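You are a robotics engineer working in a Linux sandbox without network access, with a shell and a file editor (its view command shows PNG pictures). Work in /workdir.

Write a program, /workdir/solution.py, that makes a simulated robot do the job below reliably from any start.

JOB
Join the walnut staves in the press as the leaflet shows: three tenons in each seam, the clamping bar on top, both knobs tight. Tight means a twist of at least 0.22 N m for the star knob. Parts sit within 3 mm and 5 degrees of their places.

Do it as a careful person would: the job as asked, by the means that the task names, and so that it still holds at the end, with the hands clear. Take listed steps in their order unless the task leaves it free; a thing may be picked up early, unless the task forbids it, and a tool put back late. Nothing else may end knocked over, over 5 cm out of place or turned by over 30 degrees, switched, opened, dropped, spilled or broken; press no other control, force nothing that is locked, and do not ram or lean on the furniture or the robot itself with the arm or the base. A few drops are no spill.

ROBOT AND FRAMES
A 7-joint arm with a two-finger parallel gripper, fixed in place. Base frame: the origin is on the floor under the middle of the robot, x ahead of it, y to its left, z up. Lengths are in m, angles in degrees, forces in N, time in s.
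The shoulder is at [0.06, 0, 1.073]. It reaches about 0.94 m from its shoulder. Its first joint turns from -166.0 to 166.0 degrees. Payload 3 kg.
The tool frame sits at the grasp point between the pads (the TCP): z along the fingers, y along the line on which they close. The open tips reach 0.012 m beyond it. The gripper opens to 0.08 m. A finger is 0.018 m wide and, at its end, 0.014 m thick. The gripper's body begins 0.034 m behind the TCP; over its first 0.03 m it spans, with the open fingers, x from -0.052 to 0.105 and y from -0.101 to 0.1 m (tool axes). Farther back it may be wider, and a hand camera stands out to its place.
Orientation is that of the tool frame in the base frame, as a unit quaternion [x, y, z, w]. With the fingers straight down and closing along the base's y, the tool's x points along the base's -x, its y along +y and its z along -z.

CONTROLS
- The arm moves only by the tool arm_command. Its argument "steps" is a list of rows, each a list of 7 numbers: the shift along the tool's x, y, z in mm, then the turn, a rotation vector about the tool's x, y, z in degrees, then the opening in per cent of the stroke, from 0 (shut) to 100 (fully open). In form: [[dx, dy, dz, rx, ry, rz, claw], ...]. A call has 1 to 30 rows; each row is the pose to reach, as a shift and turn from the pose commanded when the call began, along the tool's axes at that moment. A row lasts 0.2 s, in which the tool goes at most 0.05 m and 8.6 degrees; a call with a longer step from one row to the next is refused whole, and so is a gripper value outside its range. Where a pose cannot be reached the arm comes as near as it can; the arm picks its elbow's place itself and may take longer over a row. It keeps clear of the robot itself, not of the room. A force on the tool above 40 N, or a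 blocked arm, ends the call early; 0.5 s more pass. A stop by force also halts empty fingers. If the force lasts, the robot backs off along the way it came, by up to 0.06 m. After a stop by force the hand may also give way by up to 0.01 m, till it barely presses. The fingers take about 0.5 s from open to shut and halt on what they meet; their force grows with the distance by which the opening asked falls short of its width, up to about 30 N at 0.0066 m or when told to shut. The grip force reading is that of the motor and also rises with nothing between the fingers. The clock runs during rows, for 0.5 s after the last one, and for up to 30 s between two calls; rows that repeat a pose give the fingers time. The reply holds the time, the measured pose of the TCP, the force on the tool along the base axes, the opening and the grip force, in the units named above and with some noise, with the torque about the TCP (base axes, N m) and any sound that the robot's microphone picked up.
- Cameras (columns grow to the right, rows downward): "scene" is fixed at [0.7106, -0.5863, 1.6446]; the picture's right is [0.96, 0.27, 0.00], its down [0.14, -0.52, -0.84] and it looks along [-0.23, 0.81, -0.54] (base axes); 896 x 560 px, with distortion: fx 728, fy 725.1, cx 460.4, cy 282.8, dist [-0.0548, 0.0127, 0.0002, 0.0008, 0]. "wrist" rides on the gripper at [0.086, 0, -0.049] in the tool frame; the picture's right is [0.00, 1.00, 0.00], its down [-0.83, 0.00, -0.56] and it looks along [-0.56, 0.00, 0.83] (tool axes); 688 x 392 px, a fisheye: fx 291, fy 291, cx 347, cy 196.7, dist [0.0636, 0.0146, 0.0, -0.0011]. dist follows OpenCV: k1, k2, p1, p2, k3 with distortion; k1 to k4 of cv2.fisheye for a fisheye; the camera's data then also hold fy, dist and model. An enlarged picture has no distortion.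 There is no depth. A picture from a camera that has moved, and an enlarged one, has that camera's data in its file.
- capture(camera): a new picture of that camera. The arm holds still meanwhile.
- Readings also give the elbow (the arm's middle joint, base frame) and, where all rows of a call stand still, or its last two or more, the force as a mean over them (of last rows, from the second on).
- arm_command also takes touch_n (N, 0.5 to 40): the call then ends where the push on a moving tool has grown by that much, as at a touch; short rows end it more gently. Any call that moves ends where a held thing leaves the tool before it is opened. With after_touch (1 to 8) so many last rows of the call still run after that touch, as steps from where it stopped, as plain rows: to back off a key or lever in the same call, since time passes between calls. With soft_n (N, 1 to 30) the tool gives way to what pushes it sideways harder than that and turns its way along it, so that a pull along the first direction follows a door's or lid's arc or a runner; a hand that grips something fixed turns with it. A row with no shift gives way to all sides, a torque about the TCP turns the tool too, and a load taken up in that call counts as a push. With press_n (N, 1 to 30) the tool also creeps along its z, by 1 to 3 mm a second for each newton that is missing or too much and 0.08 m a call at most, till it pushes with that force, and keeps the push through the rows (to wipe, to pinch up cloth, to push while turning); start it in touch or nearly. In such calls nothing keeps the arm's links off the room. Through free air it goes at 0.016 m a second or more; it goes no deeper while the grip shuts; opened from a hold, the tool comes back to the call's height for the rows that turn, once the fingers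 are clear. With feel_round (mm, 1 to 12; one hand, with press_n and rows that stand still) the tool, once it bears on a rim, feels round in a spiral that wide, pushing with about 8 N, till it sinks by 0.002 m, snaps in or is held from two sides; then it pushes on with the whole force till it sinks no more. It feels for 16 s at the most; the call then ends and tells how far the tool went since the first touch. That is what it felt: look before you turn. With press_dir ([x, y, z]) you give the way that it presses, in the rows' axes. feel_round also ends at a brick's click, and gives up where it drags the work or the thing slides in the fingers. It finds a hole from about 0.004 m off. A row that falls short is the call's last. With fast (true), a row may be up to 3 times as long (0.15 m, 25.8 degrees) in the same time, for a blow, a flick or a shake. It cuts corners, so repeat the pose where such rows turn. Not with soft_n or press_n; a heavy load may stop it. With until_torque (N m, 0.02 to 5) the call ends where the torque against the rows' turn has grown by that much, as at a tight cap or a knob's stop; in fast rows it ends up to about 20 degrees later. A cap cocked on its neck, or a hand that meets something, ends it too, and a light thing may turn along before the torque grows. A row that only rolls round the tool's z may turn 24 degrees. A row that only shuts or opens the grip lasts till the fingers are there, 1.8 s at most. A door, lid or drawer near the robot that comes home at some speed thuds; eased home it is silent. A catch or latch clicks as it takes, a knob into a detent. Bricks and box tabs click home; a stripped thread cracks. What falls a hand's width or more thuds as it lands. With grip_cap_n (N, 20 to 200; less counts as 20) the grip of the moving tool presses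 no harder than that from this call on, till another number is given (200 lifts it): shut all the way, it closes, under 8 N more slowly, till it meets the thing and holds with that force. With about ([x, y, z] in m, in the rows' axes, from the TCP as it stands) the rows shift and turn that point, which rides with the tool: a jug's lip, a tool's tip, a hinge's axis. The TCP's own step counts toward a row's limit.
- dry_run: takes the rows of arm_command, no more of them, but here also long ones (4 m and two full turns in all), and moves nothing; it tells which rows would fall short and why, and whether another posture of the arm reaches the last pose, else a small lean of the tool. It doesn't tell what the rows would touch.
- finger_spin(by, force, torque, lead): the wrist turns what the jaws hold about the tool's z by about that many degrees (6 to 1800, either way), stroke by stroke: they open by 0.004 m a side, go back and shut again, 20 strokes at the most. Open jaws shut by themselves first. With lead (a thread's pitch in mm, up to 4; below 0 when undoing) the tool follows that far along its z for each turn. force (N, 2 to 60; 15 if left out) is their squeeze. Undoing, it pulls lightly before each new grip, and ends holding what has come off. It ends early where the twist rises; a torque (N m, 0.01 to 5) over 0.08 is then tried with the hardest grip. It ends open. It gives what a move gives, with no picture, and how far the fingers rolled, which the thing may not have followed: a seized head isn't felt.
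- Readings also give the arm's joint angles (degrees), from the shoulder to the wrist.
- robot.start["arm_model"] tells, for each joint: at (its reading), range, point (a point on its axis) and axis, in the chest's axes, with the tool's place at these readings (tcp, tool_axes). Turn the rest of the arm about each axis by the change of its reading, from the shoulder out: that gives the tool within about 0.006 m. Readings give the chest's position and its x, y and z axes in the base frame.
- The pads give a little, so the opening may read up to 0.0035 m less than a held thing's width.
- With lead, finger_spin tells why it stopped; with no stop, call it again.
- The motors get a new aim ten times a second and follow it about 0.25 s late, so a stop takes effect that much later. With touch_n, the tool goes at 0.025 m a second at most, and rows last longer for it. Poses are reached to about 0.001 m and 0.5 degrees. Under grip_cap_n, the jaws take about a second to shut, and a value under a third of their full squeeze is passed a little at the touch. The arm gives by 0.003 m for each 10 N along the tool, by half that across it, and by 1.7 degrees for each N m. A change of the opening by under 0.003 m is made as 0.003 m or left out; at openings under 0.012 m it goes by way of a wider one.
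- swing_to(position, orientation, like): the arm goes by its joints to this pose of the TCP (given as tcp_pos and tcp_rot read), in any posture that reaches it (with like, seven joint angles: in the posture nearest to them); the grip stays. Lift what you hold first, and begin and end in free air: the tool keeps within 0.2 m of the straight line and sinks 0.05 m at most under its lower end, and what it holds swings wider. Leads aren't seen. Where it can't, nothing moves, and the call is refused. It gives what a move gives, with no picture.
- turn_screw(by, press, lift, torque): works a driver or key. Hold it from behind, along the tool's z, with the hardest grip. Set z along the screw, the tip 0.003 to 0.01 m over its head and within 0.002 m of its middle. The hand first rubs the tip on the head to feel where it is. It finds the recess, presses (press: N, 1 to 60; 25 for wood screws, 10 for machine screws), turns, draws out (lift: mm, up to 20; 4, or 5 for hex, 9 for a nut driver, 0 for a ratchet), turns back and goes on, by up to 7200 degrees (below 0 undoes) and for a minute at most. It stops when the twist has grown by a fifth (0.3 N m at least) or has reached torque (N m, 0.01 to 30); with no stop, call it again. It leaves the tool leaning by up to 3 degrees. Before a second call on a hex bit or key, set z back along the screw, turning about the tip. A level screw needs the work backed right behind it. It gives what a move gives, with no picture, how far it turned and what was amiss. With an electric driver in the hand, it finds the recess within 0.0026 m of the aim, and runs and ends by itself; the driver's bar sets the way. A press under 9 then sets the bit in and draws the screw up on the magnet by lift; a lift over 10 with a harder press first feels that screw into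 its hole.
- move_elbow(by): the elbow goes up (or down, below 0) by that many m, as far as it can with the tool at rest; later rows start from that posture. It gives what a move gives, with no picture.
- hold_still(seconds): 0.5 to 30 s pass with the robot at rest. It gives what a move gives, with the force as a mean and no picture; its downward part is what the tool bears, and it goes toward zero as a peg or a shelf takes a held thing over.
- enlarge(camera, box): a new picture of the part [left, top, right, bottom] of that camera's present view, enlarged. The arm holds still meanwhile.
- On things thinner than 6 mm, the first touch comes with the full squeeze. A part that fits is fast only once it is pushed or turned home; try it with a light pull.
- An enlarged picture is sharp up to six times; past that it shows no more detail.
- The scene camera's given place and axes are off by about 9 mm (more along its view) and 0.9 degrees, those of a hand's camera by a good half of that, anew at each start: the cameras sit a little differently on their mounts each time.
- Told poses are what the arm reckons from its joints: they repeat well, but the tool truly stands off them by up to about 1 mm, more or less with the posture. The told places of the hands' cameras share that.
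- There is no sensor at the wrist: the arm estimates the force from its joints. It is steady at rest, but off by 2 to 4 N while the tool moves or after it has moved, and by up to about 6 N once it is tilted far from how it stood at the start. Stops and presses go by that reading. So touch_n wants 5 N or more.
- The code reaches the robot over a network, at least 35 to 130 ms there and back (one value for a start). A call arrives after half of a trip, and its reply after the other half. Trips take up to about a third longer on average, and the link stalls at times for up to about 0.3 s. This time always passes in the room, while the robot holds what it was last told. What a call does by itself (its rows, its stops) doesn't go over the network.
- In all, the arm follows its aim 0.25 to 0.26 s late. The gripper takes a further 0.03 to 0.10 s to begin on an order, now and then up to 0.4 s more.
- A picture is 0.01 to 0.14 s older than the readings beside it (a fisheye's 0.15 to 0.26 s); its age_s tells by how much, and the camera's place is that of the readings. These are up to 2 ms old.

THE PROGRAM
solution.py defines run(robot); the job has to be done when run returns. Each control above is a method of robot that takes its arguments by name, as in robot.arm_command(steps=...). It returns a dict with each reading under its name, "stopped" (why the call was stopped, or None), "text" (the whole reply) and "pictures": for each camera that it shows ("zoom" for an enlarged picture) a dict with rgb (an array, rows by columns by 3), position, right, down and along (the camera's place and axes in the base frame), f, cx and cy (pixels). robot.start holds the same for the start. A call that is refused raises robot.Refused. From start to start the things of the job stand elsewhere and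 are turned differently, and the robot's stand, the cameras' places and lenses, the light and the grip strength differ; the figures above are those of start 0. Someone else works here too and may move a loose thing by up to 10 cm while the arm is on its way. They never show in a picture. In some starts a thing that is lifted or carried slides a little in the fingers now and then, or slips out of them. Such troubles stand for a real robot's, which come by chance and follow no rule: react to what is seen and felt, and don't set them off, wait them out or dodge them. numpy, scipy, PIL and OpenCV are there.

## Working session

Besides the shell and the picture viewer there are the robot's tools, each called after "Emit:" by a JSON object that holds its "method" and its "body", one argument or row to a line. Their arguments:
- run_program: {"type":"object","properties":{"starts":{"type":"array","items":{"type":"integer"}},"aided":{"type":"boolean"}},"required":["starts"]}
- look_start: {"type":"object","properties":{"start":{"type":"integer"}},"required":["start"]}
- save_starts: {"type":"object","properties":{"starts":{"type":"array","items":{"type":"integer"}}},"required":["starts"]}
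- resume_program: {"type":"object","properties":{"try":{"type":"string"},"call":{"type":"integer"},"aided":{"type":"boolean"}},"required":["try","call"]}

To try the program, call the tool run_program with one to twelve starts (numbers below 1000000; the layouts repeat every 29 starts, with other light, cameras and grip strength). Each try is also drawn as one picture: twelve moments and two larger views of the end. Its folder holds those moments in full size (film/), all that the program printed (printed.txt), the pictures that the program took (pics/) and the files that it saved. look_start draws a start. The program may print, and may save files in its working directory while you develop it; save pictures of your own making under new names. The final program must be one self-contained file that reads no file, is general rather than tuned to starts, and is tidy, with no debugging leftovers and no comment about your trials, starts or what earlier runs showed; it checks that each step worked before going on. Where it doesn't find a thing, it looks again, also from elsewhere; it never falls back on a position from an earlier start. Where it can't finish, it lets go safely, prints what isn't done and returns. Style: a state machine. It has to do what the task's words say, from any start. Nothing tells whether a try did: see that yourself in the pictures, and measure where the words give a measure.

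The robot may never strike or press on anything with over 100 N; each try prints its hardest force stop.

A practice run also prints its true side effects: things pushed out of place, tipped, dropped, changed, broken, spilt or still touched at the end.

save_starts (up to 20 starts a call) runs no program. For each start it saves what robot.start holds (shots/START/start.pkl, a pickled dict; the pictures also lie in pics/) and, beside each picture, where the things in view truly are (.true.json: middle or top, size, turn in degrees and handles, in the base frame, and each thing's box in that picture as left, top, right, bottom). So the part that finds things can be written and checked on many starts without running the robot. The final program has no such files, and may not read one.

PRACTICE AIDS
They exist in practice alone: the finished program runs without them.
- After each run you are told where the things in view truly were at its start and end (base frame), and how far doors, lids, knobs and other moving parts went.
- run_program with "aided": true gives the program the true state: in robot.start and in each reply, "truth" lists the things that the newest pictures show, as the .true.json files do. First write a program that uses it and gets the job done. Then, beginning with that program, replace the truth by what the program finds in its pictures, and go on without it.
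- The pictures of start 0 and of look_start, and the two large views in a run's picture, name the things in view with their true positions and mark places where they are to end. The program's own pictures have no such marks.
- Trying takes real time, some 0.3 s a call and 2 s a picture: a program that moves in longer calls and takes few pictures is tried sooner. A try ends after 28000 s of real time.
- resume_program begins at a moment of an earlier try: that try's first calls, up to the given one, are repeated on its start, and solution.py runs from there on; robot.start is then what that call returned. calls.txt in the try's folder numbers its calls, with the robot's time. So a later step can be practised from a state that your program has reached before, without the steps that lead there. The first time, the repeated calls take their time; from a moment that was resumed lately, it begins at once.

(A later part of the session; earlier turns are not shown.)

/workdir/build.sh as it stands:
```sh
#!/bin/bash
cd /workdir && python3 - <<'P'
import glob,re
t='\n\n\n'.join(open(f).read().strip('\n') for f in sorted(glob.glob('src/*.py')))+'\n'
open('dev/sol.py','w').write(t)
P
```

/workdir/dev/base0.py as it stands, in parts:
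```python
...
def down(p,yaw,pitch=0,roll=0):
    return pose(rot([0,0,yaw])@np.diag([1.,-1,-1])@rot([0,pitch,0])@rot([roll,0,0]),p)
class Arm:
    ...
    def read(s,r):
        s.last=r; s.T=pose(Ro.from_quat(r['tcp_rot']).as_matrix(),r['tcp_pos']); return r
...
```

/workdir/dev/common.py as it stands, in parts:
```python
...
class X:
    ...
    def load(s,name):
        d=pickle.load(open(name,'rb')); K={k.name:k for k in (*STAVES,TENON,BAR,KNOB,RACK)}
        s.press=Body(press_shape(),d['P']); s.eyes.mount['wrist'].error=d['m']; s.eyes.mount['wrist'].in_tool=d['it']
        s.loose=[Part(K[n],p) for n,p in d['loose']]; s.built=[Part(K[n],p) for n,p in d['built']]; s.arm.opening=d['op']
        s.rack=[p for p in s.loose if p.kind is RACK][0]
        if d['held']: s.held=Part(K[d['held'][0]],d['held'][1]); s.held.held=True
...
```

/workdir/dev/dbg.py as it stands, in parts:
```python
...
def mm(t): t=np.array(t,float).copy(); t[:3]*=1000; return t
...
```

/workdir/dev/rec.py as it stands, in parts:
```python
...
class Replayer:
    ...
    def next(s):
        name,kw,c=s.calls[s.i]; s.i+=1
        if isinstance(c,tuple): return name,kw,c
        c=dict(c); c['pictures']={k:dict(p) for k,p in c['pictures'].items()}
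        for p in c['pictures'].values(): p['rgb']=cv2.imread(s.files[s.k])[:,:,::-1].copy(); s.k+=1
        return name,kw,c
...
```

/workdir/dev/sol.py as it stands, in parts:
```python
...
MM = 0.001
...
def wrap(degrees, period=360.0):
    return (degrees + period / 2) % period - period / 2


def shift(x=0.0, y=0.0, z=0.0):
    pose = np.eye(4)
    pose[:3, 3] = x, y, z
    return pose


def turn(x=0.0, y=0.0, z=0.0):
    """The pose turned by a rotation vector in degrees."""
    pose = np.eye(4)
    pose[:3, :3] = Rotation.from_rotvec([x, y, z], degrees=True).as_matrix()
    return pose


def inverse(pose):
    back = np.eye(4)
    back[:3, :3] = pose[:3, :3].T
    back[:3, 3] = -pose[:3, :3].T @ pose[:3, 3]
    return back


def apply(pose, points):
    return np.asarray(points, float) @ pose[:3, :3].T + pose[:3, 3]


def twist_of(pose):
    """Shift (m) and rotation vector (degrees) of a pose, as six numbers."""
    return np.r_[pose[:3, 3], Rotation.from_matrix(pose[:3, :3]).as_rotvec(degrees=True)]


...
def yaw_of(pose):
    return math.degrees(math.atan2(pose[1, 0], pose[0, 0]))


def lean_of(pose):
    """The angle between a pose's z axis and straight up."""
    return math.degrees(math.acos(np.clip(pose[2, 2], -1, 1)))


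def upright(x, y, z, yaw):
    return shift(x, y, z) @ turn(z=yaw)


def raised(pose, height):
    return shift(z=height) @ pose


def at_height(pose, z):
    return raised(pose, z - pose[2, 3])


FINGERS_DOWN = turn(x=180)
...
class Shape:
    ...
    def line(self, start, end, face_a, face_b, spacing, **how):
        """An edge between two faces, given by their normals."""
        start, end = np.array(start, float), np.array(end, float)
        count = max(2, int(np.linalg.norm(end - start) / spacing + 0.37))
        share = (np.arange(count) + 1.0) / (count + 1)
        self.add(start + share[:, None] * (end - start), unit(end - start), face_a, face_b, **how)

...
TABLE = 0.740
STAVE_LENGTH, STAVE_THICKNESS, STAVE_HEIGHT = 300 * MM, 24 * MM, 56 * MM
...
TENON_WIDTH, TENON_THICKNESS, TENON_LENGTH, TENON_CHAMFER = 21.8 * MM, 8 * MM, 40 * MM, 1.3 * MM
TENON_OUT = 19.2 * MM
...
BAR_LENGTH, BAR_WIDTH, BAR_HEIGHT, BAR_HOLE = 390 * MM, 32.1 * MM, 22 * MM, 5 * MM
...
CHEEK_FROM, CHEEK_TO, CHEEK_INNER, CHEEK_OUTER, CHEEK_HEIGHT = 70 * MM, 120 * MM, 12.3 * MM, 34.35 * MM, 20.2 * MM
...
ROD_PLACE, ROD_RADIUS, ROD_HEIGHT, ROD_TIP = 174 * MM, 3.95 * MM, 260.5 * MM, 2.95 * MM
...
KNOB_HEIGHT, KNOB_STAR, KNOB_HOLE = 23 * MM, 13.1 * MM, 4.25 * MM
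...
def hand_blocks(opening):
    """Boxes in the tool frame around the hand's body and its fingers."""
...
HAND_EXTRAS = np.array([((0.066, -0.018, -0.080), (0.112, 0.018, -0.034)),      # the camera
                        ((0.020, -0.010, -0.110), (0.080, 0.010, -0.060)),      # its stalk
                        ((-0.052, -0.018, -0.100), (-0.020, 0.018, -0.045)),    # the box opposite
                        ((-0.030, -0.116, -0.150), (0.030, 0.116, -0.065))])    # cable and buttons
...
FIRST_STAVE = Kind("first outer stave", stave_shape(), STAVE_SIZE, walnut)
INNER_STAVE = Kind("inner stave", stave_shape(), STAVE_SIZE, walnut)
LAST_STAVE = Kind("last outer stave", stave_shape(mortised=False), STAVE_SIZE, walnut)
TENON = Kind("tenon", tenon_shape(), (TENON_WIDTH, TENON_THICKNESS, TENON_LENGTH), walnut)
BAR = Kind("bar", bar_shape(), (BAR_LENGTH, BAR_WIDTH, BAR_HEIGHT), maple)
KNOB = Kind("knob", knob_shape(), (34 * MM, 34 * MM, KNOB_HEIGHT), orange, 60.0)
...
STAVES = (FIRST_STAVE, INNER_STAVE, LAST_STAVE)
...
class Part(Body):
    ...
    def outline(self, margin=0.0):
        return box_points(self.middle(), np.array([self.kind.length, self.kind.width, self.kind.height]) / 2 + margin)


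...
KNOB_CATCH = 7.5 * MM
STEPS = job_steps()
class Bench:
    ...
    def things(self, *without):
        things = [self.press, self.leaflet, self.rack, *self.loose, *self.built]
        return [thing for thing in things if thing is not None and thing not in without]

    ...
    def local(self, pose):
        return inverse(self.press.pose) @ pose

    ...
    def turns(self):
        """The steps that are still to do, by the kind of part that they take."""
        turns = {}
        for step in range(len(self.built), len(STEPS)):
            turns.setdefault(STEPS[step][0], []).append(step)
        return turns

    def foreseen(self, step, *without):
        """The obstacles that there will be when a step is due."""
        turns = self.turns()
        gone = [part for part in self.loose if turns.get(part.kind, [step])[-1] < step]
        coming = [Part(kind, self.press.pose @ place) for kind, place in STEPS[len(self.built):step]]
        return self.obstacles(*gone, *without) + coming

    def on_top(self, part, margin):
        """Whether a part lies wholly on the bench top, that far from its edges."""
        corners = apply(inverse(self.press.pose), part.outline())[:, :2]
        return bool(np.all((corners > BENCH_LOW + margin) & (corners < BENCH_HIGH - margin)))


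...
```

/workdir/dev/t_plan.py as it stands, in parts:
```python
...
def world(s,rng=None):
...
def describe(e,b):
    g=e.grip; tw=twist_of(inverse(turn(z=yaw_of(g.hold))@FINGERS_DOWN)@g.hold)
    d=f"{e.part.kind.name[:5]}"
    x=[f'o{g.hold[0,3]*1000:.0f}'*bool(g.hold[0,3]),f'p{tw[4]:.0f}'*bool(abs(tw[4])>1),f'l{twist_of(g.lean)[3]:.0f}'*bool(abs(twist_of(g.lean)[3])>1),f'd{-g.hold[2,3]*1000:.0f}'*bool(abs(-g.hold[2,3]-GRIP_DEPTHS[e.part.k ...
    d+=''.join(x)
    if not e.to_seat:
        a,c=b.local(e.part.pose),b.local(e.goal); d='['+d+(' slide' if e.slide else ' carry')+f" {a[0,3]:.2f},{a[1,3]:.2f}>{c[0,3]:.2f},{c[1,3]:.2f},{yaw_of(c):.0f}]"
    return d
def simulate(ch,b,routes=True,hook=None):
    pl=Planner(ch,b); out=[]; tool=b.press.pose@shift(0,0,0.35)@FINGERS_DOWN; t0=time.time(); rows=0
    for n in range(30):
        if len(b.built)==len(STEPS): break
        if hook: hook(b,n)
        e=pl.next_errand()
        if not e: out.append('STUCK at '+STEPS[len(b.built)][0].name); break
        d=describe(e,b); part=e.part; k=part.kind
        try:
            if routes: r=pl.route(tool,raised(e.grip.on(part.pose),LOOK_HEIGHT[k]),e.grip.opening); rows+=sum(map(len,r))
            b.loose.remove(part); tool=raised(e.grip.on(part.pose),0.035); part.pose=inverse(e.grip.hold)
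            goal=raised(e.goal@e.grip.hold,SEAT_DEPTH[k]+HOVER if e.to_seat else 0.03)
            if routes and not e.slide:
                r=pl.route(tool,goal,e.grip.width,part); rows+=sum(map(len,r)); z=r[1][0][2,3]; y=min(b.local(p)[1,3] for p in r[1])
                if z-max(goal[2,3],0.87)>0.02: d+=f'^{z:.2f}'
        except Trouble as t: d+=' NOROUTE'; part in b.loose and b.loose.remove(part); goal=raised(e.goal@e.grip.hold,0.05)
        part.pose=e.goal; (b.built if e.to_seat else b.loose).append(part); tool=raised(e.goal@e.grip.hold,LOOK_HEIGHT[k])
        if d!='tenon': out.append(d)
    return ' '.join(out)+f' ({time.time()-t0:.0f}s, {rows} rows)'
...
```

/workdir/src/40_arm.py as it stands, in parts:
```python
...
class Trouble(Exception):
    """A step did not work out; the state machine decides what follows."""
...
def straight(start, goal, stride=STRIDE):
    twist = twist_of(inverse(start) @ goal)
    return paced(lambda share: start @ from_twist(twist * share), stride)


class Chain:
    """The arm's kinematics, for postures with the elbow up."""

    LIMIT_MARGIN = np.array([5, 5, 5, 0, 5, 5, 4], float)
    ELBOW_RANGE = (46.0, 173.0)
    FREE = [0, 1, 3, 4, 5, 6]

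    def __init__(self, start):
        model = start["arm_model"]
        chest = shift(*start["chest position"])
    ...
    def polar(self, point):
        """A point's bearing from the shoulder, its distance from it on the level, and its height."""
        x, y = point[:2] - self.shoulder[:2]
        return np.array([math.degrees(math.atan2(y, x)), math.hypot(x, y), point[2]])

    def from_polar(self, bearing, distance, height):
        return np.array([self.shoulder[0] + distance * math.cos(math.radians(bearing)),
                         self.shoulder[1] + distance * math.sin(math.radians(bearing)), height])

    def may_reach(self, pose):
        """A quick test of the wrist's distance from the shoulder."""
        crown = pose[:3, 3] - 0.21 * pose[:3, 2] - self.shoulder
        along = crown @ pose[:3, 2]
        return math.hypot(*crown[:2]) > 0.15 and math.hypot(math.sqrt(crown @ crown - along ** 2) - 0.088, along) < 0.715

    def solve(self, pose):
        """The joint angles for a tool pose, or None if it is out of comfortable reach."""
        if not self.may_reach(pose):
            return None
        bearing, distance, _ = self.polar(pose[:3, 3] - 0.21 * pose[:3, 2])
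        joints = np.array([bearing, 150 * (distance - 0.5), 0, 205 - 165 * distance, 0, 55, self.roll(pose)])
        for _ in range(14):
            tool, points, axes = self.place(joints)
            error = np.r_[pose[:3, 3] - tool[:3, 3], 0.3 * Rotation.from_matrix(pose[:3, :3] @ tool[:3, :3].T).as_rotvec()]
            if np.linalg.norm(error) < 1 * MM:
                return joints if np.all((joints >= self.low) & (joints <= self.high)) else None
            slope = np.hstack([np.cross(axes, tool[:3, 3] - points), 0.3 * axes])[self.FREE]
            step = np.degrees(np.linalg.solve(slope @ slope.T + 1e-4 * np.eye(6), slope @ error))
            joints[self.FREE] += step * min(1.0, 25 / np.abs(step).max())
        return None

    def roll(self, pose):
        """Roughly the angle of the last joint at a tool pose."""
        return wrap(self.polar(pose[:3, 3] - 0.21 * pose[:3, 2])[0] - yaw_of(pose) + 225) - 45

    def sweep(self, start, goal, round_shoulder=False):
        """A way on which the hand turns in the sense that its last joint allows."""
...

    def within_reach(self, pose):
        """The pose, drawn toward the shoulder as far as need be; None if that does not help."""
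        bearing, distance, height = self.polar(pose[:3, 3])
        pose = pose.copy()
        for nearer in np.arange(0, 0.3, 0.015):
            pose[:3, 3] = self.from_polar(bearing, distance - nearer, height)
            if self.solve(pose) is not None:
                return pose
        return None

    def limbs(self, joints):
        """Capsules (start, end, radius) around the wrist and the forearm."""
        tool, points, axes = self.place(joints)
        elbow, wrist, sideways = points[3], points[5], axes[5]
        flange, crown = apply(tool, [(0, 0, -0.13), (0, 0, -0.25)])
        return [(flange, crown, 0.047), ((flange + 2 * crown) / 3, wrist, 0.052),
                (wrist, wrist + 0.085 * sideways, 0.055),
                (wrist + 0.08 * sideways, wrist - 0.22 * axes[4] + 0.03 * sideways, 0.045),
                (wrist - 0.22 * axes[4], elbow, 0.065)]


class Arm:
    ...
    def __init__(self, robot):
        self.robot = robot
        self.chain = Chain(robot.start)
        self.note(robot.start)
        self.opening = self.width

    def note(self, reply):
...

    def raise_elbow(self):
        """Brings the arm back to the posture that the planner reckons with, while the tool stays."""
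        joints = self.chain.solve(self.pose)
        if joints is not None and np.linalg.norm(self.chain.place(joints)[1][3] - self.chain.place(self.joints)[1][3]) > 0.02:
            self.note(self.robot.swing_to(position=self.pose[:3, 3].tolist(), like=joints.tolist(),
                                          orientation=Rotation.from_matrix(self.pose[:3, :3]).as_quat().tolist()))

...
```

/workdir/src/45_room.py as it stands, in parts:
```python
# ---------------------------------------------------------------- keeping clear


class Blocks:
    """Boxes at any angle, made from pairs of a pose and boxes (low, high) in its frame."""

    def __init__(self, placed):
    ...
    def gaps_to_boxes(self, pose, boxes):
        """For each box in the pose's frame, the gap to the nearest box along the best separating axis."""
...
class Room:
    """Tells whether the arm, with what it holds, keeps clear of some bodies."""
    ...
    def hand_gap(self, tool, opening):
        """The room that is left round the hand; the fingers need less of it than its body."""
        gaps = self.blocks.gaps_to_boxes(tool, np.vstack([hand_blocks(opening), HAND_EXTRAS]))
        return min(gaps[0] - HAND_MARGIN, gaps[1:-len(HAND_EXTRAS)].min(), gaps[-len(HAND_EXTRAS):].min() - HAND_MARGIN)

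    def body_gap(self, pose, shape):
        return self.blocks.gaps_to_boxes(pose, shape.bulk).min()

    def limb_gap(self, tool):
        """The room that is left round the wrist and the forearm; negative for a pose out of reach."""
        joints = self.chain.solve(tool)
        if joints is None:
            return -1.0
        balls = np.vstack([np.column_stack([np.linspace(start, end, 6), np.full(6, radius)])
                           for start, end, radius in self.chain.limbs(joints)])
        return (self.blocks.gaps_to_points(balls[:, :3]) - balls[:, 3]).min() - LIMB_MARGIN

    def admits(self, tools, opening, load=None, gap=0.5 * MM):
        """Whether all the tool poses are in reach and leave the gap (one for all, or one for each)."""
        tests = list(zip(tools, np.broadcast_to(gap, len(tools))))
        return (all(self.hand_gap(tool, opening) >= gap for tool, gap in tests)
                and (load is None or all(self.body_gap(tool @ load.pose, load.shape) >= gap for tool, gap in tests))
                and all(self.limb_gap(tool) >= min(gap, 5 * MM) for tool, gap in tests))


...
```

```bash
cd /workdir && python3 - <<'P'
import re
def sub(f,a,b,n=1):
    t=open(f).read(); assert a in t,(f,a); open(f,'w').write(t.replace(a,b) if n==0 else t.replace(a,b,n))
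f='src/40_arm.py'
sub(f,'''    """The arm's kinematics, for postures with the elbow up."""''','''    """The arm's kinematics, for postures with the elbow up. The swivel, the third joint's angle, sets it aside."""''')
sub(f,'def solve(self, pose):','def solve(self, pose, swivel=0.0):')
sub(f,'''joints = np.array([bearing, 150 * (distance - 0.5), 0, 205''','''joints = np.array([bearing - 0.7 * swivel, 150 * (distance - 0.5), swivel, 205''')
sub(f,'''    def raise_elbow(self):
        """Brings the arm back to the posture that the planner reckons with, while the tool stays."""
        joints = self.chain.solve(self.pose)
''','''    def set_elbow(self, swivel):
        """Brings the arm to a posture that the planner reckons with, while the tool stays."""
        self.swivel = swivel
        joints = self.chain.solve(self.pose, swivel)
''')
sub(f,'''        self.opening = self.width
''','''        self.opening, self.swivel = self.width, 0.0
''')
f='src/45_room.py'
sub(f,'def limb_gap(self, tool):','def limb_gap(self, tool, swivel):')
sub(f,'self.chain.solve(tool)','self.chain.solve(tool, swivel)')
t=open(f).read()
i=t.index('    def admits(')
t=t[:i]+'''    def swivel_for(self, tools, opening, load=None, gap=0.5 * MM, swivels=SWIVELS):
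        """A swivel with which all the tool poses are in reach and leave the gap (one, or one for each); else None."""
        tests = list(zip(tools, np.broadcast_to(gap, len(tools))))
        if (all(self.hand_gap(tool, opening) >= gap for tool, gap in tests)
                and (load is None or all(self.body_gap(tool @ load.pose, load.shape) >= gap for tool, gap in tests))):
            for swivel in swivels:
                if all(self.limb_gap(tool, swivel) >= min(gap, 5 * MM) for tool, gap in tests):
                    return swivel
        return None

    def admits(self, tools, opening, load=None, gap=0.5 * MM, swivel=0.0):
        return self.swivel_for(tools, opening, load, gap, (swivel,)) is not None
'''
t=t.replace('''# ---------------------------------------------------------------- keeping clear

''','''# ---------------------------------------------------------------- keeping clear

HAND_MARGIN, LIMB_MARGIN = 3 * MM, 8 * MM
SWIVELS = (0.0, 25.0, -25.0, 45.0, -45.0)

''')
open(f,'w').write(t)
P
cat > src/70_plan.py <<'E'
# ---------------------------------------------------------------- choosing grips, places and routes

GRIP_WIDTH = {**dict.fromkeys(STAVES, STAVE_THICKNESS), TENON: TENON_THICKNESS, BAR: BAR_WIDTH, KNOB: 37.2 * MM}
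GRIP_DEPTHS = {**dict.fromkeys(STAVES, (0.016, 0.008, 0.002)), TENON: (0.004, 0.001), BAR: (0.007, 0.002, -0.004, -0.008),
               KNOB: (0.004, -0.001)}
LOOK_HEIGHT = {**dict.fromkeys(STAVES, 0.09), TENON: 0.055, BAR: 0.11, KNOB: 0.055}
SEAT_DEPTH = {FIRST_STAVE: CHEEK_HEIGHT, INNER_STAVE: TENON_OUT, LAST_STAVE: TENON_OUT, TENON: TENON_LENGTH - TENON_OUT,
              BAR: ROD_HEIGHT - 4 * STAVE_HEIGHT, KNOB: KNOB_CATCH}
HOVER, SLIDE_LIFT = 8 * MM, 2 * MM
KNOB_START_ROLL = -170.0
DETOUR_COST = 2.2


class Grip:
    """A way to hold a part: the tool's pose in the part's frame, and a cost that grows with the risk.

    The hand may come in leaning about the part's length; the part then rights itself between the pads.
    A grip that is not firm only serves to slide the part over the bench.
    """

    def __init__(self, kind, offset, depth, yaw, pitch, lean, play):
        self.hold = shift(offset, 0, -depth) @ turn(z=yaw) @ FINGERS_DOWN @ turn(y=pitch)
        self.lean = turn(x=lean)
        askew = abs(wrap(yaw, kind.period))
        self.width = GRIP_WIDTH[kind] + 4.3 * MM * math.sin(math.radians(3 * askew))
        self.opening = self.width + 2 * play + 0.026 * math.tan(math.radians(abs(lean)))
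        self.firm = abs(offset) < 0.08 and depth > -0.005
        self.cost = (abs(offset) / 0.036 + abs(pitch) / 7 + abs(lean) / (2 if kind is TENON else 5) + 1.2 * (askew > 0)
                     + (GRIP_DEPTHS[kind][0] - depth) / 0.006 + (play < 0.005) + 3 * (not self.firm))

    def on(self, pose):
        return pose @ self.hold @ self.lean


@functools.cache
def grips_for(kind):
    """All grips on a kind of part, the best first."""
    along = () if kind in (TENON, KNOB) else (0.018, 0.036, 0.054, 0.072, 0.11, kind.length / 2 - 0.009)
    leans = (3, 6, 9, 12) if kind is TENON else (7, 13, 20, 27)
    offsets, leans = ([0, *(side * value for value in values for side in (1, -1))] for values in (along, leans))
    choices = itertools.product(offsets, GRIP_DEPTHS[kind], range(0, 360, 15 if kind is KNOB else 180),
                                (0, 12, 24, 36, -8), leans, (0.007, 0.003))
    grips = [Grip(kind, *choice) for choice in choices if choice[1] > -0.005 or not choice[4]]
    part = Blocks([(np.eye(4), kind.shape.bulk)])
    hand = np.vstack([hand_blocks(0)[:1], HAND_EXTRAS])
    return sorted((grip for grip in grips if part.gaps_to_boxes(grip.hold, hand).min() > 2 * HAND_MARGIN),
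                  key=lambda grip: grip.cost)


class Errand:
    """A part, the grip and swivel with which it is taken, and the pose and swivel with which it is set down.

    It goes to its seat in the press, or is carried or slid to a better place on the bench.
    """

    def __init__(self, part, take, goal, goal_swivel, way):
        self.part, self.goal, self.goal_swivel, self.way = part, goal, goal_swivel, way
        self.grip, self.swivel = take


SEAT, CARRY, SLIDE = "seat", "carry", "slide"


def column_over(tool, height):
    return [raised(tool, rise) for rise in np.linspace(0, height, 4)]


class Planner:
    def __init__(self, chain, bench):
        self.chain, self.bench = chain, bench

    def next_errand(self):
        """The step that is due, unless a part should first be moved to where the hand can get at it."""
        bench = self.bench
        for kind, steps in sorted(bench.turns().items(), key=lambda item: -item[1][0]):
            parts = [part for part in bench.loose if part.kind is kind and kind is not TENON]
            for part, step in zip(sorted(parts, key=lambda part: -self.cost(part, steps[-1])), steps):
                errand = self.shift_aside(part, step, self.cost(part, step) - DETOUR_COST)
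                if errand:
                    return errand
        step = len(bench.built)
        kind = STEPS[step][0]
        errands = list(filter(None, (self.fetch(part, step) for part in bench.loose if part.kind is kind)))
        last = bench.turns()[kind][-1]
        return min(errands, key=lambda errand: errand.grip.cost - 0.9 * min(self.cost(errand.part, last), 30), default=None)

    def cost(self, part, step, pose=None, limit=math.inf):
        errand = self.fetch(part, step, pose, limit)
        return errand.grip.cost if errand else math.inf

    def takes(self, obstacles, kind, pose, grips, gap=0.5 * MM):
        """Those of the grips with which a part at a pose can be reached and lifted, each with a swivel."""
        room = Room(self.chain, obstacles)
        beside = Room(self.chain, [body for body in obstacles if body not in (self.bench.surroundings, self.bench.rack)])
        for grip in grips:
            tool = grip.on(pose)
            if self.chain.may_reach(tool):
                swivel = room.swivel_for(column_over(tool, LOOK_HEIGHT[kind]), grip.opening, gap=gap)
                if swivel is not None and beside.body_gap(tool @ inverse(grip.hold), kind.shape) > -2 * MM:
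                    yield grip, swivel

    def seat_for(self, room, step, hold, width, near, gap=2 * MM):
        """A seat and a swivel for a part that is held in the given way; of several, the one with the least turning."""
        kind, place = STEPS[step]
        if kind is KNOB and lean_of(hold @ FINGERS_DOWN) > 4:
            return None
        wanted = KNOB_START_ROLL if kind is KNOB else self.chain.roll(near)
        seats = [self.bench.press.pose @ place @ turn(z=yaw) for yaw in range(0, 360, 30 if kind is KNOB else 180)]
        for seat in sorted(seats, key=lambda seat: abs(self.chain.roll(seat @ hold) - wanted)):
            swivel = room.swivel_for(column_over(seat @ hold, SEAT_DEPTH[kind] + HOVER), width + 0.014, gap=gap)
            if swivel is not None:
                return seat, swivel
        return None

    def fetch(self, part, step, pose=None, limit=math.inf):
        """The best way to bring a part to its seat when a step is due, or None. A new pose must leave more room."""
        gap, pose = (0.5 * MM, part.pose) if pose is None else (3 * MM, pose)
        obstacles = self.bench.foreseen(step, part)
        room, seats = Room(self.chain, obstacles), {}
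        grips = (grip for grip in grips_for(part.kind) if grip.firm and grip.cost < limit)
        for grip, swivel in self.takes(obstacles, part.kind, pose, grips, gap):
            key = grip.hold.tobytes()
            if key not in seats:
                seats[key] = self.seat_for(room, step, grip.hold, grip.width, grip.on(pose))
            if seats[key]:
                return Errand(part, (grip, swivel), *seats[key], SEAT)
        return None

    def free_places(self, part):
        """Free places on the bench, the nearest first, each with whether it is a mere shift."""
        bench, here = self.bench, upright(*part.pose[:2, 3], TABLE + part.kind.height, yaw_of(part.pose))
        places = [(far, bench.press.pose @ turn(z=way) @ shift(far) @ turn(z=-way) @ bench.local(here), True)
                  for far in np.arange(0.02, 0.15, 0.02) for way in range(0, 360, 30)]
        for x, y, yaw in itertools.product(np.arange(-0.52, 0.53, 0.04), np.arange(-0.2, 0.2, 0.03), (0, 90)):
            pose = at_height(bench.press.pose @ upright(x, y, 0, yaw), here[2, 3])
            places.append((0.15 + np.linalg.norm(pose[:3, 3] - here[:3, 3]), pose, False))
        room = Room(self.chain, bench.obstacles(part, bench.surroundings))
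        return [(pose, shifted) for _, pose, shifted in sorted(places, key=lambda place: place[0])
                if bench.on_top(Part(part.kind, pose), 0.015) and room.body_gap(pose, part.shape) > 0.01]

    def shift_aside(self, part, step, budget):
        """A way to move a part to where it can be fetched when its step is due, or at least gripped firmly.

        Both grips together have to cost less than the budget.
        """
        obstacles = self.bench.obstacles(part)
        grips = (grip for grip in grips_for(part.kind) if grip.cost < budget)
        takes = list(itertools.islice(self.takes(obstacles, part.kind, part.pose, grips), 30))
        if not takes:
            return None
        takes = [take for take in takes if take[0].cost < takes[0][0].cost + 3]
        budget -= takes[0][0].cost
        room, can_carry = Room(self.chain, obstacles), any(grip.firm for grip, _ in takes)
        places = [(pose, shifted) for pose, shifted in self.free_places(part) if shifted or can_carry]
        tests = [lambda pose, limit=limit: self.fetch(part, step, pose, min(limit, budget)) for limit in (1.1, 2.6, 5)]
        if not can_carry and budget == math.inf:
            firm = [grip for grip in grips_for(part.kind) if grip.firm and grip.cost < 8]
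            tests.append(lambda pose: next(self.takes(obstacles, part.kind, pose, firm), None))
        for test, (pose, shifted) in itertools.product(tests, places):
            errands = (self.move_to(room, part, take, pose @ turn(z=yaw), shifted and not yaw)
                       for take in takes for yaw in np.arange(0, 360, part.kind.period))
            errand = test(pose) and next(filter(None, errands), None)
            if errand:
                return errand
        return None

    def move_to(self, room, part, take, pose, shifted):
        """The errand that slides or carries a part to a pose, if there is room for it."""
        grip, swivel = take
        column = column_over(pose @ grip.hold, LOOK_HEIGHT[part.kind])
        if shifted and not grip.firm and room.admits(column, grip.opening, swivel=swivel):
            way = straight(raised(grip.on(part.pose), SLIDE_LIFT), raised(column[0], SLIDE_LIFT), 0.015)
            beside = Room(self.chain, self.bench.obstacles(part, self.bench.surroundings))
            least = min(beside.body_gap(part.pose, part.shape), 3 * MM) - 1 * MM
            if (room.admits(way, grip.width, swivel=swivel)
                    and all(beside.body_gap(tool @ inverse(grip.hold), part.shape) > least for tool in way)):
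                return Errand(part, take, pose, swivel, SLIDE)
        goal_swivel = room.swivel_for(column, grip.opening) if grip.firm else None
        return None if goal_swivel is None else Errand(part, take, pose, goal_swivel, CARRY)

    def route(self, start, goal, swivels, opening, load=None):
        """Three legs from a start to a goal, each in free air: up, round the front of the press or over it, and down."""
        room = Room(self.chain, self.bench.obstacles())
        hang = 0.03 if load is None else max(tool[2, 3] - apply(tool, load.outline())[:, 2].min() for tool in (start, goal))
        rod_top = self.bench.press.pose[2, 3] + ROD_HEIGHT
        lowest = max(start[2, 3], goal[2, 3], rod_top - 0.125)
        over_all = max(lowest, rod_top + KNOB_HEIGHT + 0.015 + hang)
        for need in (0.012, 0.004):
            for level in np.linspace(lowest, over_all, 1 + math.ceil((over_all - lowest) / 0.06)):
                ends = [self.hub(room, pose, level, swivel, opening, load) for pose, swivel in zip((start, goal), swivels)]
                for front in () if any(end is None for end in ends) else (None, -0.135, -0.17, -0.21):
                    across = self.across(*ends, front)
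                    spare = [min(np.linalg.norm(pose[:2, 3] - end[:2, 3]) for end in ends) for pose in across]
                    if room.admits(across, opening, load, gap=np.minimum(0.15 * np.array(spare), need) - 1 * MM):
                        return straight(start, ends[0]), across, straight(ends[1], goal)
        raise Trouble("there is no free way for the hand")

    def hub(self, room, pose, level, swivel, opening, load):
        """The place at a level above a pose, or nearer to the robot, that can be reached from it in a straight line."""
        bearing, distance, _ = self.chain.polar(pose[:3, 3])
        least = min(0.0, room.hand_gap(pose, opening), room.limb_gap(pose, swivel),
                    0.0 if load is None else room.body_gap(pose @ load.pose, load.shape)) - 1 * MM
        hub = pose.copy()
        for nearer in np.arange(0, 0.25, 0.02):
            hub[:3, 3] = self.chain.from_polar(bearing, distance - nearer, level)
            if (room.admits([hub], opening, load, gap=least)
                    and room.admits(straight(pose, hub), opening, load, gap=least, swivel=swivel)):
                return hub
        return None

    def across(self, start, goal, front):
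        """A level way, straight or through a lane that far in front of the press."""
        stops = [start, goal]
        if front is not None:
            away = self.bench.press.pose[:3, 1]
            stops[1:1] = [shift(*(away * min(front - self.bench.local(pose)[1, 3], 0))) @ pose for pose in stops]
        return [pose for first, last in zip(stops, stops[1:]) for pose in self.chain.sweep(first, last)]
E
python3 - <<'P'
import re
f='/workdir/src/40_arm.py'; t=open(f).read()
i=t.index('    def within_reach'); j=t.index('    def limbs')
open(f,'w').write(t[:i]+t[j:])
f='/workdir/dev/t_plan.py'; t=open(f).read()
t=t.replace("d+=''.join(x)","d+=''.join(x)+'k'*bool(abs(g.width-GRIP_WIDTH[e.part.kind])>1e-4)+f's{e.swivel:.0f}'*bool(e.swivel)+f'S{e.goal_swivel:.0f}'*bool(e.goal_swivel)")
t=t.replace("if not e.to_seat:","if e.way!=SEAT:").replace("(' slide' if e.slide else ' carry')","' '+e.way").replace('e.to_seat','e.way==SEAT').replace('not e.slide','e.way!=SLIDE')
t=t.replace("rows=0","rows=0; sw=0").replace("LOOK_HEIGHT[k]),e.grip.opening)","LOOK_HEIGHT[k]),(sw,e.swivel),e.grip.opening)").replace("pl.route(tool,goal,e.grip.width,part)","pl.route(tool,goal,(e.swivel,e.goal_swivel),e.grip.width,part)")
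t=t.replace("part.pose=e.goal;","sw=e.goal_swivel; part.pose=e.goal;").replace("if z-max(goal[2,3],0.87)>0.02","if z-max(goal[2,3],0.9)>0.02")
open(f,'w').write(t)
P
cat > dev/both.sh <<'E'
#!/bin/bash
# both.sh script args... : splits args over two processes
s=$1; shift; a=(); b=(); i=0; for x in "$@"; do if (( i%2 )); then b+=($x); else a+=($x); fi; i=$((i+1)); done
export OMP_NUM_THREADS=1 OPENBLAS_NUM_THREADS=1
python3 $s "${a[@]}" > /tmp/p0.txt 2>&1 & python3 $s "${b[@]}" > /tmp/p1.txt 2>&1; wait; cat /tmp/p0.txt /tmp/p1.txt
E
chmod +x dev/both.sh; ./build.sh; dev/both.sh dev/t_plan.py $(seq 0 28) | sort -n
```

```text
0 [baro18 carry 0.02,-0.10>0.48,-0.02,-90] firsto-18 tenons25 inner innero-36p12 tenonl3s45 tenonl-3 tenonl9 last o-36 baro18 knob knob (11s, 1173 rows)
1 [baro18 carry -0.02,-0.10>0.24,-0.14,180]^1.07 first tenons25 inner innero72s-25^1.04 last  bar knob knob (14s, 1150 rows)
2 [bar carry 0.02,-0.11>0.04,-0.15,-3] first tenon^0.99 inner innero36s45^1.04 last  bar knobs45 NOROUTE knob (6s, 1028 rows)
3 [knobp12l13d-1ks45 carry -0.18,0.09>-0.12,-0.08,120]^1.09 [bar carry -0.02,-0.12>0.36,-0.20,0] first innero-36 innero-54 last  bar knob knob (8s, 1119 rows)
4 [baro18p-8 carry -0.01,-0.10>0.36,-0.17,180]^1.07 firsto-18 innero-36 innero-36 last  bar knob knob (7s, 1120 rows)
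5 [bar carry -0.02,-0.09>0.12,0.16,0]^1.07 first tenons25 tenons45 inner tenons25 tenons25 inners25 NOROUTE tenonp-8d1s45 last  bars-25 knob NOROUTE knobs-45 NOROUTE (9s, 846 rows)
6 [bar carry -0.02,-0.10>0.12,0.19,0]^1.07 first tenon^0.94 inner innero54 last  bars-25 knob knob (7s, 988 rows)
7 [knobp12ks25 carry -0.14,0.09>-0.12,-0.08,0]^1.08 [knobS25 carry 0.03,0.11>0.12,-0.08,120] NOROUTE first NOROUTE inner inner last  bar knob knob (25s, 1030 rows)
8 [knobp-8S45 carry 0.02,0.19>0.36,0.10,60] [bar carry -0.03,-0.12>-0.04,-0.13,1] first inner inner last  bar knob knobs25 (15s, 1067 rows)
9 [barS25 carry -0.03,-0.11>0.52,-0.02,90] NOROUTE firsto72l-7 NOROUTE inners25 NOROUTE innero72p12d8^1.10 last  bars25 NOROUTE knob knob (6s, 849 rows)
10 [bar carry -0.02,-0.10>0.00,-0.14,-2] firsto-18 tenons25 inner innero-36 last  bar knob knob (5s, 1034 rows)
11 [knobp-8l-13d-1s25 carry -0.08,0.13>-0.08,-0.17,0]^0.99 [bar carry 0.00,-0.10>0.36,-0.20,0] first tenons25 innero-18 innero-54l13 tenonl3s45 last  bar knob knob (9s, 1081 rows)
12 [knobp12l7d-1ks25 carry -0.17,0.09>-0.24,-0.08,30]^1.08 [baro18S45 carry 0.03,-0.10>0.28,0.10,0]^1.07 first inner inner last  baro18s45^1.07 knob knob (13s, 1083 rows)
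13 [bar carry 0.01,-0.12>0.01,-0.14,-4] first inner innero-36 last  bar knob NOROUTE knob (4s, 897 rows)
14 [knob carry 0.03,0.15>0.11,0.20,-94] [bar carry 0.02,-0.10>0.02,-0.14,-3] first tenon^0.99 tenon^0.99 inner tenon^0.97 tenon^0.97 inner last  bar knob knobs-25 (14s, 1090 rows)
15 [knobs-25 carry 0.11,0.11>0.16,0.20,165] [knobS-25 carry -0.04,0.17>0.24,0.19,0] [bar carry 0.02,-0.13>0.01,-0.14,176] first tenon^0.99 inner tenon^0.97 tenon^0.97 inner^0.99 last  bar knobs-25 knobs-25 (24s, 1161 rows)
16 [bar carry -0.02,-0.11>-0.04,-0.14,-0] first tenons25 tenons45 tenons45 inner innero-36 last  bar knob knobs-25 NOROUTE (5s, 959 rows)
17 [bar carry -0.04,-0.12>-0.04,-0.14,-1] first inner^1.10 inner last  bar knobs45 NOROUTE knobs45 NOROUTE (5s, 873 rows)
18 [bar carry -0.01,-0.10>0.12,0.16,0]^1.07 first inner innero-36 last  bars-25 knob knob NOROUTE (6s, 930 rows)
19 [baro-36p-8l-13d-4 carry 0.00,0.07>0.12,0.19,0] firsto-18 tenons25 tenons25 inner innero-18 last  bars-25 knob knob (8s, 1062 rows)
20 [bar carry -0.00,-0.09>0.03,-0.15,-3] firsto-36 inner innero-18 last  bar knob knobs45 NOROUTE (6s, 1000 rows)
21 [bar carry 0.01,-0.10>0.12,0.16,0]^1.07 first tenons25 tenons45 inner tenons25 innero-18^1.10 tenonl-3s45 last  bars-45 knob knob (7s, 1129 rows)
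22 [baro18 carry -0.02,-0.11>0.20,-0.08,-0] first innero18d8 innero36 tenonl3 last  baro18 knob knob (10s, 1069 rows)
23 [knobp-8d-1s45 carry -0.08,0.12>-0.24,-0.08,180]^1.03 [bar carry 0.01,-0.11>0.01,-0.13,-178] firstd8 innero72 innero18l-13 tenonp-8d1 last  bar knobs-25 NOROUTE knobs-25 NOROUTE (8s, 1055 rows)
24 [bar carry 0.01,-0.12>0.00,-0.13,2] first innero36^1.10 innero36p12s45^1.04 last  bar knob knobs25 (11s, 1017 rows)
25 [barS25 carry 0.01,-0.10>0.52,-0.02,90] NOROUTE first NOROUTE innero18s-45 NOROUTE innerl-7 last  bars25 NOROUTE knob knobs-45 NOROUTE (6s, 719 rows)
26 [bar carry 0.06,-0.12>0.05,-0.14,3] [innero-54s-45S-25 carry 0.19,0.10>0.22,0.15,-1]^0.99 firsto-18 inner inners-45^1.04 last  bar knob knob (6s, 1030 rows)
27 [barS45 carry 0.05,-0.09>0.28,0.04,90]^1.01 firsto-18 innero18d8s25 innerl20 last  bars45 knob knob (11s, 992 rows)
28 [knobp24d-1S45 carry -0.05,0.14>-0.20,-0.11,-90] NOROUTE [baro36 carry 0.03,-0.11>0.03,-0.15,3] NOROUTE first innerl-7 STUCK at inner stave (35s, 460 rows)
```

```bash
cd /workdir && python3 - <<'P'
def sub(f,a,b,n=1):
    t=open(f).read(); assert a in t,(f,a); open(f,'w').write(t.replace(a,b) if n==0 else t.replace(a,b,n))
f='src/40_arm.py'
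sub(f,'''        if not self.may_reach(pose):
            return None
        bearing''','''        roll = self.roll(pose)
        if not (self.may_reach(pose) and self.low[6] + 6 < roll < self.high[6] - 6):
            return None
        bearing''')
sub(f,'55, self.roll(pose)])','55, roll])')
P
./build.sh; cat > dev/t_why.py <<'E'
from t_plan import *
from collections import Counter
ch,b=world(28); pl=Planner(ch,b)
for p in b.things(): 
    if getattr(p,'kind',None) is not TENON: print(getattr(getattr(p,'kind',None),'name',''),mm(twist_of(b.local(p.pose))),ch.polar(p.pose[:3,3]))
part=max((p for p in b.loose if p.kind in STAVES),key=lambda p:ch.polar(p.pose[:3,3])[1])
T=list(pl.takes(b.obstacles(part),part.kind,part.pose,grips_for(part.kind)))
for t in T[:20]: print(describe(Errand(part,t,part.pose,0,SEAT),b),round(t[0].cost,1))
room=Room(ch,b.obstacles(part)); c=Counter()
for g in grips_for(part.kind):
    tool=g.on(part.pose)
    if ch.may_reach(tool):
        col=column_over(tool,0.09)
        print(describe(Errand(part,(g,0),part.pose,0,SEAT),b),round(min(room.hand_gap(t,g.opening) for t in col),3),[round(min(room.limb_gap(t,s) for t in col),3) for s in SWIVELS]) if g.opening>0.037+0.026*abs(math.tan(math.radians(twist_of(g.lean)[3]))) and abs(g.hold[2,3])<0.009 else 0
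E
python3 dev/t_why.py | head -70;  dev/both.sh dev/t_plan.py 2 5 7 9 13 16 17 18 20 23 25 | sort -n
```

```text
 [0. 0. 0. 0. 0. 0.] [53.652  0.679  0.758]
 [-335.  163.  -18.   60.    0.    0.] [72.655  0.942  0.74 ]
rack [ 349.556 -120.055    6.       0.       0.     -14.   ] [20.824  0.604  0.764]
first outer stave [-253.684  -63.801   38.       0.       0.      86.   ] [75.362  0.704  0.796]
inner stave [-457.331  -97.742   38.      -0.      -0.    -123.   ] [89.292  0.801  0.796]
inner stave [358.67  185.101  38.      0.      0.     16.   ] [28.322  0.894  0.796]
last outer stave [-322.981  -49.659   38.       0.       0.      94.   ] [79.371  0.753  0.796]
bar [  29.866 -109.763    4.       0.       0.       3.   ] [52.335  0.566  0.762]
knob [ -47.209  141.26     5.      -0.      -0.    -146.   ] [55.415  0.826  0.763]
knob [  37.644 -203.808    5.       0.       0.      72.   ] [52.856  0.472  0.763]
innero-72p-8l-20d8 0.022 [-1.0, -1.0, -1.0, -1.0, -1.0]
innero-54p12l20d8 0.022 [-1.0, -1.0, -1.0, -1.0, -1.0]
innero-72l27d8 0.019 [np.float64(-0.029), np.float64(-0.03), -1.0, -1.0, -1.0]
innero-72l-27d8 0.019 [np.float64(-0.029), np.float64(-0.03), -1.0, -1.0, -1.0]
innero-72p12l20d8 0.022 [np.float64(-0.045), np.float64(-0.054), np.float64(-0.041), -1.0, -1.0]
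innero-54l27d2 0.025 [-1.0, -1.0, -1.0, -1.0, -1.0]
innero-54l-27d2 0.025 [-1.0, -1.0, -1.0, -1.0, -1.0]
innero-72p24l13d8 0.026 [-1.0, -1.0, -1.0, -1.0, -1.0]
innero-54p-8l-27d8 0.018 [np.float64(-0.032), np.float64(-0.032), -1.0, -1.0, -1.0]
innero-36p12l27d8 0.017 [-1.0, -1.0, -1.0, -1.0, -1.0]
innero-72p-8l-20d2 0.028 [np.float64(-0.046), -1.0, -1.0, -1.0, -1.0]
innero-54p12l20d2 0.028 [-1.0, -1.0, -1.0, -1.0, -1.0]
innero-72l27d2 0.025 [np.float64(-0.029), np.float64(-0.03), -1.0, np.float64(-0.023), -1.0]
innero-72l-27d2 0.025 [np.float64(-0.029), np.float64(-0.03), -1.0, np.float64(-0.023), -1.0]
innero-36p24l20d8 0.022 [-1.0, -1.0, -1.0, -1.0, -1.0]
innero-54p24l13d2 0.032 [-1.0, -1.0, -1.0, -1.0, -1.0]
innero-36p-8l-27d2 0.024 [-1.0, -1.0, -1.0, -1.0, -1.0]
innero-72p-8l-27d8 0.018 [np.float64(-0.043), np.float64(-0.045), np.float64(-0.049), np.float64(-0.029), np.float64(-0.039)]
innero-54p12l27d8 0.017 [np.float64(-0.042), np.float64(-0.035), np.float64(-0.051), np.float64(-0.023), -1.0]
innero-72p12l20d2 0.028 [np.float64(-0.044), np.float64(-0.053), np.float64(-0.04), -1.0, -1.0]
innero-54p24l20d8 0.022 [np.float64(-0.063), np.float64(-0.045), np.float64(-0.046), -1.0, np.float64(-0.039)]
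innero-72p24l13d2 0.032 [np.float64(-0.054), -1.0, np.float64(-0.044), -1.0, -1.0]
innero-54p-8l-27d2 0.024 [np.float64(-0.032), np.float64(-0.031), -1.0, -1.0, -1.0]
innero-36p12l27d2 0.023 [-1.0, -1.0, -1.0, -1.0, -1.0]
innero-72p12l27d8 0.017 [np.float64(-0.052), np.float64(-0.046), np.float64(-0.04), np.float64(-0.028), np.float64(-0.034)]
innero-18p24l27d8 0.017 [-1.0, -1.0, -1.0, -1.0, -1.0]
innero-36p24l20d2 0.028 [-1.0, -1.0, -1.0, -1.0, -1.0]
innero-72p24l20d8 0.022 [np.float64(-0.062), np.float64(-0.048), np.float64(-0.054), np.float64(-0.039), np.float64(-0.05)]
innero-141p-8l-7d8 0.031 [-1.0, -1.0, -1.0, -1.0, -1.0]
innero-141l13d8 0.028 [np.float64(-0.041), np.float64(-0.049), np.float64(-0.038), np.float64(-0.056), np.float64(-0.037)]
innero-141l-13d8 0.028 [np.float64(-0.042), np.float64(-0.05), np.float64(-0.038), np.float64(-0.056), np.float64(-0.037)]
innero-72p-8l-27d2 0.024 [np.float64(-0.042), np.float64(-0.044), np.float64(-0.049), np.float64(-0.029), np.float64(-0.039)]
innero-54p12l27d2 0.023 [np.float64(-0.042), np.float64(-0.035), np.float64(-0.051), np.float64(-0.022), np.float64(-0.042)]
innero-110p-8l-13d8 0.027 [np.float64(-0.041), -1.0, -1.0, -1.0, -1.0]
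innero-36p24l27d8 0.017 [np.float64(-0.047), np.float64(-0.019), np.float64(-0.051), -1.0, np.float64(-0.041)]
innero-54p24l20d2 0.028 [np.float64(-0.063), np.float64(-0.046), np.float64(-0.045), np.float64(-0.036), np.float64(-0.04)]
innero-141p12l7d8 0.022 [np.float64(-0.043), np.float64(-0.048), np.float64(-0.042), -1.0, np.float64(-0.038)]
innero-110l20d8 0.023 [np.float64(-0.05), np.float64(-0.053), np.float64(-0.035), np.float64(-0.055), np.float64(-0.028)]
innero-110l-20d8 0.023 [np.float64(-0.05), np.float64(-0.054), np.float64(-0.035), np.float64(-0.055), np.float64(-0.028)]
innero-72p12l27d2 0.023 [np.float64(-0.052), np.float64(-0.046), np.float64(-0.04), np.float64(-0.027), np.float64(-0.034)]
innero-18p24l27d2 0.023 [-1.0, -1.0, -1.0, -1.0, -1.0]
innero-54p24l27d8 0.017 [np.float64(-0.057), np.float64(-0.024), np.float64(-0.05), np.float64(-0.011), np.float64(-0.044)]
innero-110p12l13d8 0.026 [np.float64(-0.048), np.float64(-0.058), np.float64(-0.043), np.float64(-0.063), np.float64(-0.041)]
innero-72p24l20d2 0.028 [np.float64(-0.062), np.float64(-0.049), np.float64(-0.054), np.float64(-0.04), np.float64(-0.05)]
innero-141p-8l-7d2 0.031 [-1.0, -1.0, -1.0, -1.0, -1.0]
innero-141l13d2 0.034 [np.float64(-0.041), np.float64(-0.049), np.float64(-0.038), np.float64(-0.056), np.float64(-0.037)]
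innero-141l-13d2 0.034 [np.float64(-0.042), np.float64(-0.049), np.float64(-0.038), np.float64(-0.056), np.float64(-0.037)]
innero-141p-8l-13d8 0.027 [np.float64(-0.054), np.float64(-0.061), np.float64(-0.054), np.float64(-0.063), np.float64(-0.05)]
innero-110p-8l-13d2 0.033 [np.float64(-0.041), -1.0, np.float64(-0.035), -1.0, -1.0]
innero-36p24l27d2 0.023 [np.float64(-0.047), np.float64(-0.02), np.float64(-0.051), np.float64(-0.008), np.float64(-0.04)]
innero-72p24l27d8 0.017 [np.float64(-0.049), np.float64(-0.024), np.float64(-0.06), np.float64(-0.014), np.float64(-0.057)]
innero-110p24l7d8 0.028 [np.float64(-0.048), -1.0, np.float64(-0.046), -1.0, np.float64(-0.043)]
innero-141l20d8 0.023 [np.float64(-0.057), np.float64(-0.06), np.float64(-0.053), np.float64(-0.054), np.float64(-0.051)]
innero-141l-20d8 0.023 [np.float64(-0.057), np.float64(-0.06), np.float64(-0.053), np.float64(-0.054), np.float64(-0.051)]
innero-141p12l7d2 0.022 [np.float64(-0.043), np.float64(-0.048), np.float64(-0.042), np.float64(-0.049), np.float64(-0.038)]
innero-110l20d2 0.029 [np.float64(-0.05), np.float64(-0.053), np.float64(-0.035), np.float64(-0.055), np.float64(-0.028)]
innero-110l-20d2 0.029 [np.float64(-0.05), np.float64(-0.054), np.float64(-0.035), np.float64(-0.055), np.float64(-0.028)]
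innero-110p-8l20d8 0.022 [-1.0, -1.0, -1.0, -1.0, -1.0]
innero-110p-8l-20d8 0.022 [np.float64(-0.056), np.float64(-0.06), np.float64(-0.047), np.float64(-0.053), np.float64(-0.046)]
innero-141p12l13d8 0.024 [np.float64(-0.061), np.float64(-0.063), np.float64(-0.059), np.float64(-0.062), np.float64(-0.05)]
2 [bar carry 0.02,-0.11>0.04,-0.15,-3] first tenon^0.99 inner innero36s45^1.10 last  bar knob knob (9s, 1087 rows)
5 [bar carry -0.02,-0.09>0.12,0.16,0]^1.07 first tenons25 tenons45 inner tenons25 tenons25 inner tenonp-8d1s45 last  bars-25 knob NOROUTE knob (11s, 995 rows)
7 [knobp12ks25 carry -0.14,0.09>-0.12,-0.08,0]^1.08 [knob carry 0.03,0.11>0.12,-0.08,-120] first inner inner last  bar knob knob (22s, 1136 rows)
9 [bar carry -0.03,-0.11>0.52,-0.02,-90] firsto72l-7 inner innero72p12d8^1.10 last  bar knob knob (5s, 1043 rows)
13 [bar carry 0.01,-0.12>0.01,-0.14,-4] first inner innero-36 last  bar knob NOROUTE knob (5s, 897 rows)
16 [bar carry -0.02,-0.11>-0.04,-0.14,-0] first tenons25 tenons45 tenons45 inner^1.10 innero-36 last  bar knob knob (6s, 1057 rows)
17 [bar carry -0.04,-0.12>-0.04,-0.14,-1] first inner inner last  bar knob knob (4s, 1016 rows)
18 [bar carry -0.01,-0.10>0.12,0.16,0]^1.07 first inner innero-36^1.10 last  bars-25 knob knob NOROUTE (7s, 927 rows)
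20 [bar carry -0.00,-0.09>0.03,-0.15,-3] firsto-36 inner innero-18 last  bar knob knob (6s, 1090 rows)
23 [knobp-8d-1s45 carry -0.08,0.12>-0.24,-0.08,180]^1.03 [bar carry 0.01,-0.11>0.01,-0.13,-178] firstd8 innerl-13s45^0.94 innero18l-13 tenonp-8d1 last  bar knob knob (11s, 1185 rows)
25 [bar carry 0.01,-0.10>0.52,-0.02,-90] first innero18s-45^1.10 innerl-7 last  bar knob knob (6s, 1016 rows)
```

```bash
cd /workdir && cat > dev/t_why.py <<'E'
from t_plan import *
ch,b=world(28); pl=Planner(ch,b)
part=max((p for p in b.loose if p.kind in STAVES),key=lambda p:ch.polar(p.pose[:3,3])[1])
room=Room(ch,b.obstacles(part)); R=[]; rng=np.random.default_rng(0)
pb=Blocks([(np.eye(4),part.shape.bulk)]); hand=np.vstack([hand_blocks(0)[:1],HAND_EXTRAS])
for i in range(30000):
    a=(rng.uniform(-.141,0.05),rng.choice([0.002,0.008]),rng.choice([0,180]),rng.uniform(-10,60),rng.uniform(-40,40),0.007)
    g=Grip(part.kind,*a); tool=g.on(part.pose)
    if not ch.may_reach(tool) or pb.gaps_to_boxes(g.hold,hand).min()<0.006 or room.hand_gap(tool,g.opening)<0.001: continue
    s=rng.uniform(-90,90); l=room.limb_gap(tool,s)
    if l>-0.005: R.append((min(l,room.limb_gap(raised(tool,0.09),s)),a[:5],s,ch.solve(tool,s)))
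R.sort(key=lambda r:-r[0]); print(len(R))
for r in R[:8]: print(round(r[0],3),np.round(r[1],3),round(r[2]),np.round(r[3]))
print(); R=[r for r in R if r[0]>0]; R.sort(key=lambda r:abs(r[1][3])+abs(r[1][4]))
for r in R[:12]: print(round(r[0],3),np.round(r[1],3),round(r[2]),np.round(r[3]))
E
python3 dev/t_why.py
```

```text
127
0.039 [ -0.102   0.002 180.     31.516 -39.315] 35 [12. 81. 35. 47. 19. 45. 43.]
0.022 [ -0.091   0.008 180.     21.143 -38.504] 1 [28. 75.  1. 48. 53. 44. 30.]
0.022 [-0.058  0.002  0.    25.081 37.14 ] 52 [  3.  86.  52.  55. -94.  23. -85.]
0.022 [ -0.13    0.002 180.     31.946 -35.564] 12 [23. 73. 12. 51. 44. 49. 37.]
0.021 [-0.069  0.002  0.    25.413 37.878] 62 [  -1.   90.   62.   57. -106.   27.  -83.]
0.021 [-0.056  0.002  0.    27.855 35.674] 56 [   2.   88.   56.   55. -102.   27.  -83.]
0.02 [-0.039  0.002  0.    23.502 39.839] 44 [  6.  86.  44.  50. -77.  16. -96.]
0.018 [ -0.11    0.002 180.     27.123 -35.219] 67 [  2.  92.  67.  48. -33.  47.  62.]

0.001 [ -0.049   0.002 180.      2.249 -35.114] 45 [  9.  84.  45.  46. -29.  32.  57.]
0.001 [ -0.04    0.002 180.      0.875 -37.742] 28 [16. 80. 28. 47. -0. 27. 44.]
0.004 [-0.048  0.002  0.    -2.473 37.78 ] 47 [   7.   85.   47.   48.  -30.   29. -123.]
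0.005 [ -0.061   0.002 180.      3.484 -37.176] 66 [  1.  93.  66.  50. -58.  35.  67.]
0.005 [ -0.037   0.002 180.     -3.66  -37.902] 53 [  5.  89.  53.  46. -46.  29.  62.]
0.001 [-0.118  0.002  0.     3.521 39.771] 57 [ -2.  86.  57.  66. -72.  22. -94.]
0.001 [-0.136  0.008  0.     8.668 34.894] 66 [ -4.  90.  66.  67. -93.  34. -84.]
0.003 [-0.119  0.008  0.     4.105 39.984] 58 [ -2.  87.  58.  65. -75.  22. -93.]
0.0 [ -0.082   0.008 180.     12.045 -33.457] 6 [27. 75.  6. 48. 34. 39. 37.]
0.002 [ -0.112   0.008 180.     -8.089 -38.162] 51 [  1.  83.  51.  64. -72.  21.  89.]
0.001 [ -0.078   0.002 180.     12.603 -33.767] 27 [16. 77. 27. 48.  7. 37. 46.]
0.0 [-0.041  0.008  0.    11.966 34.9  ] 58 [   4.   91.   58.   47.  -70.   30. -107.]
```

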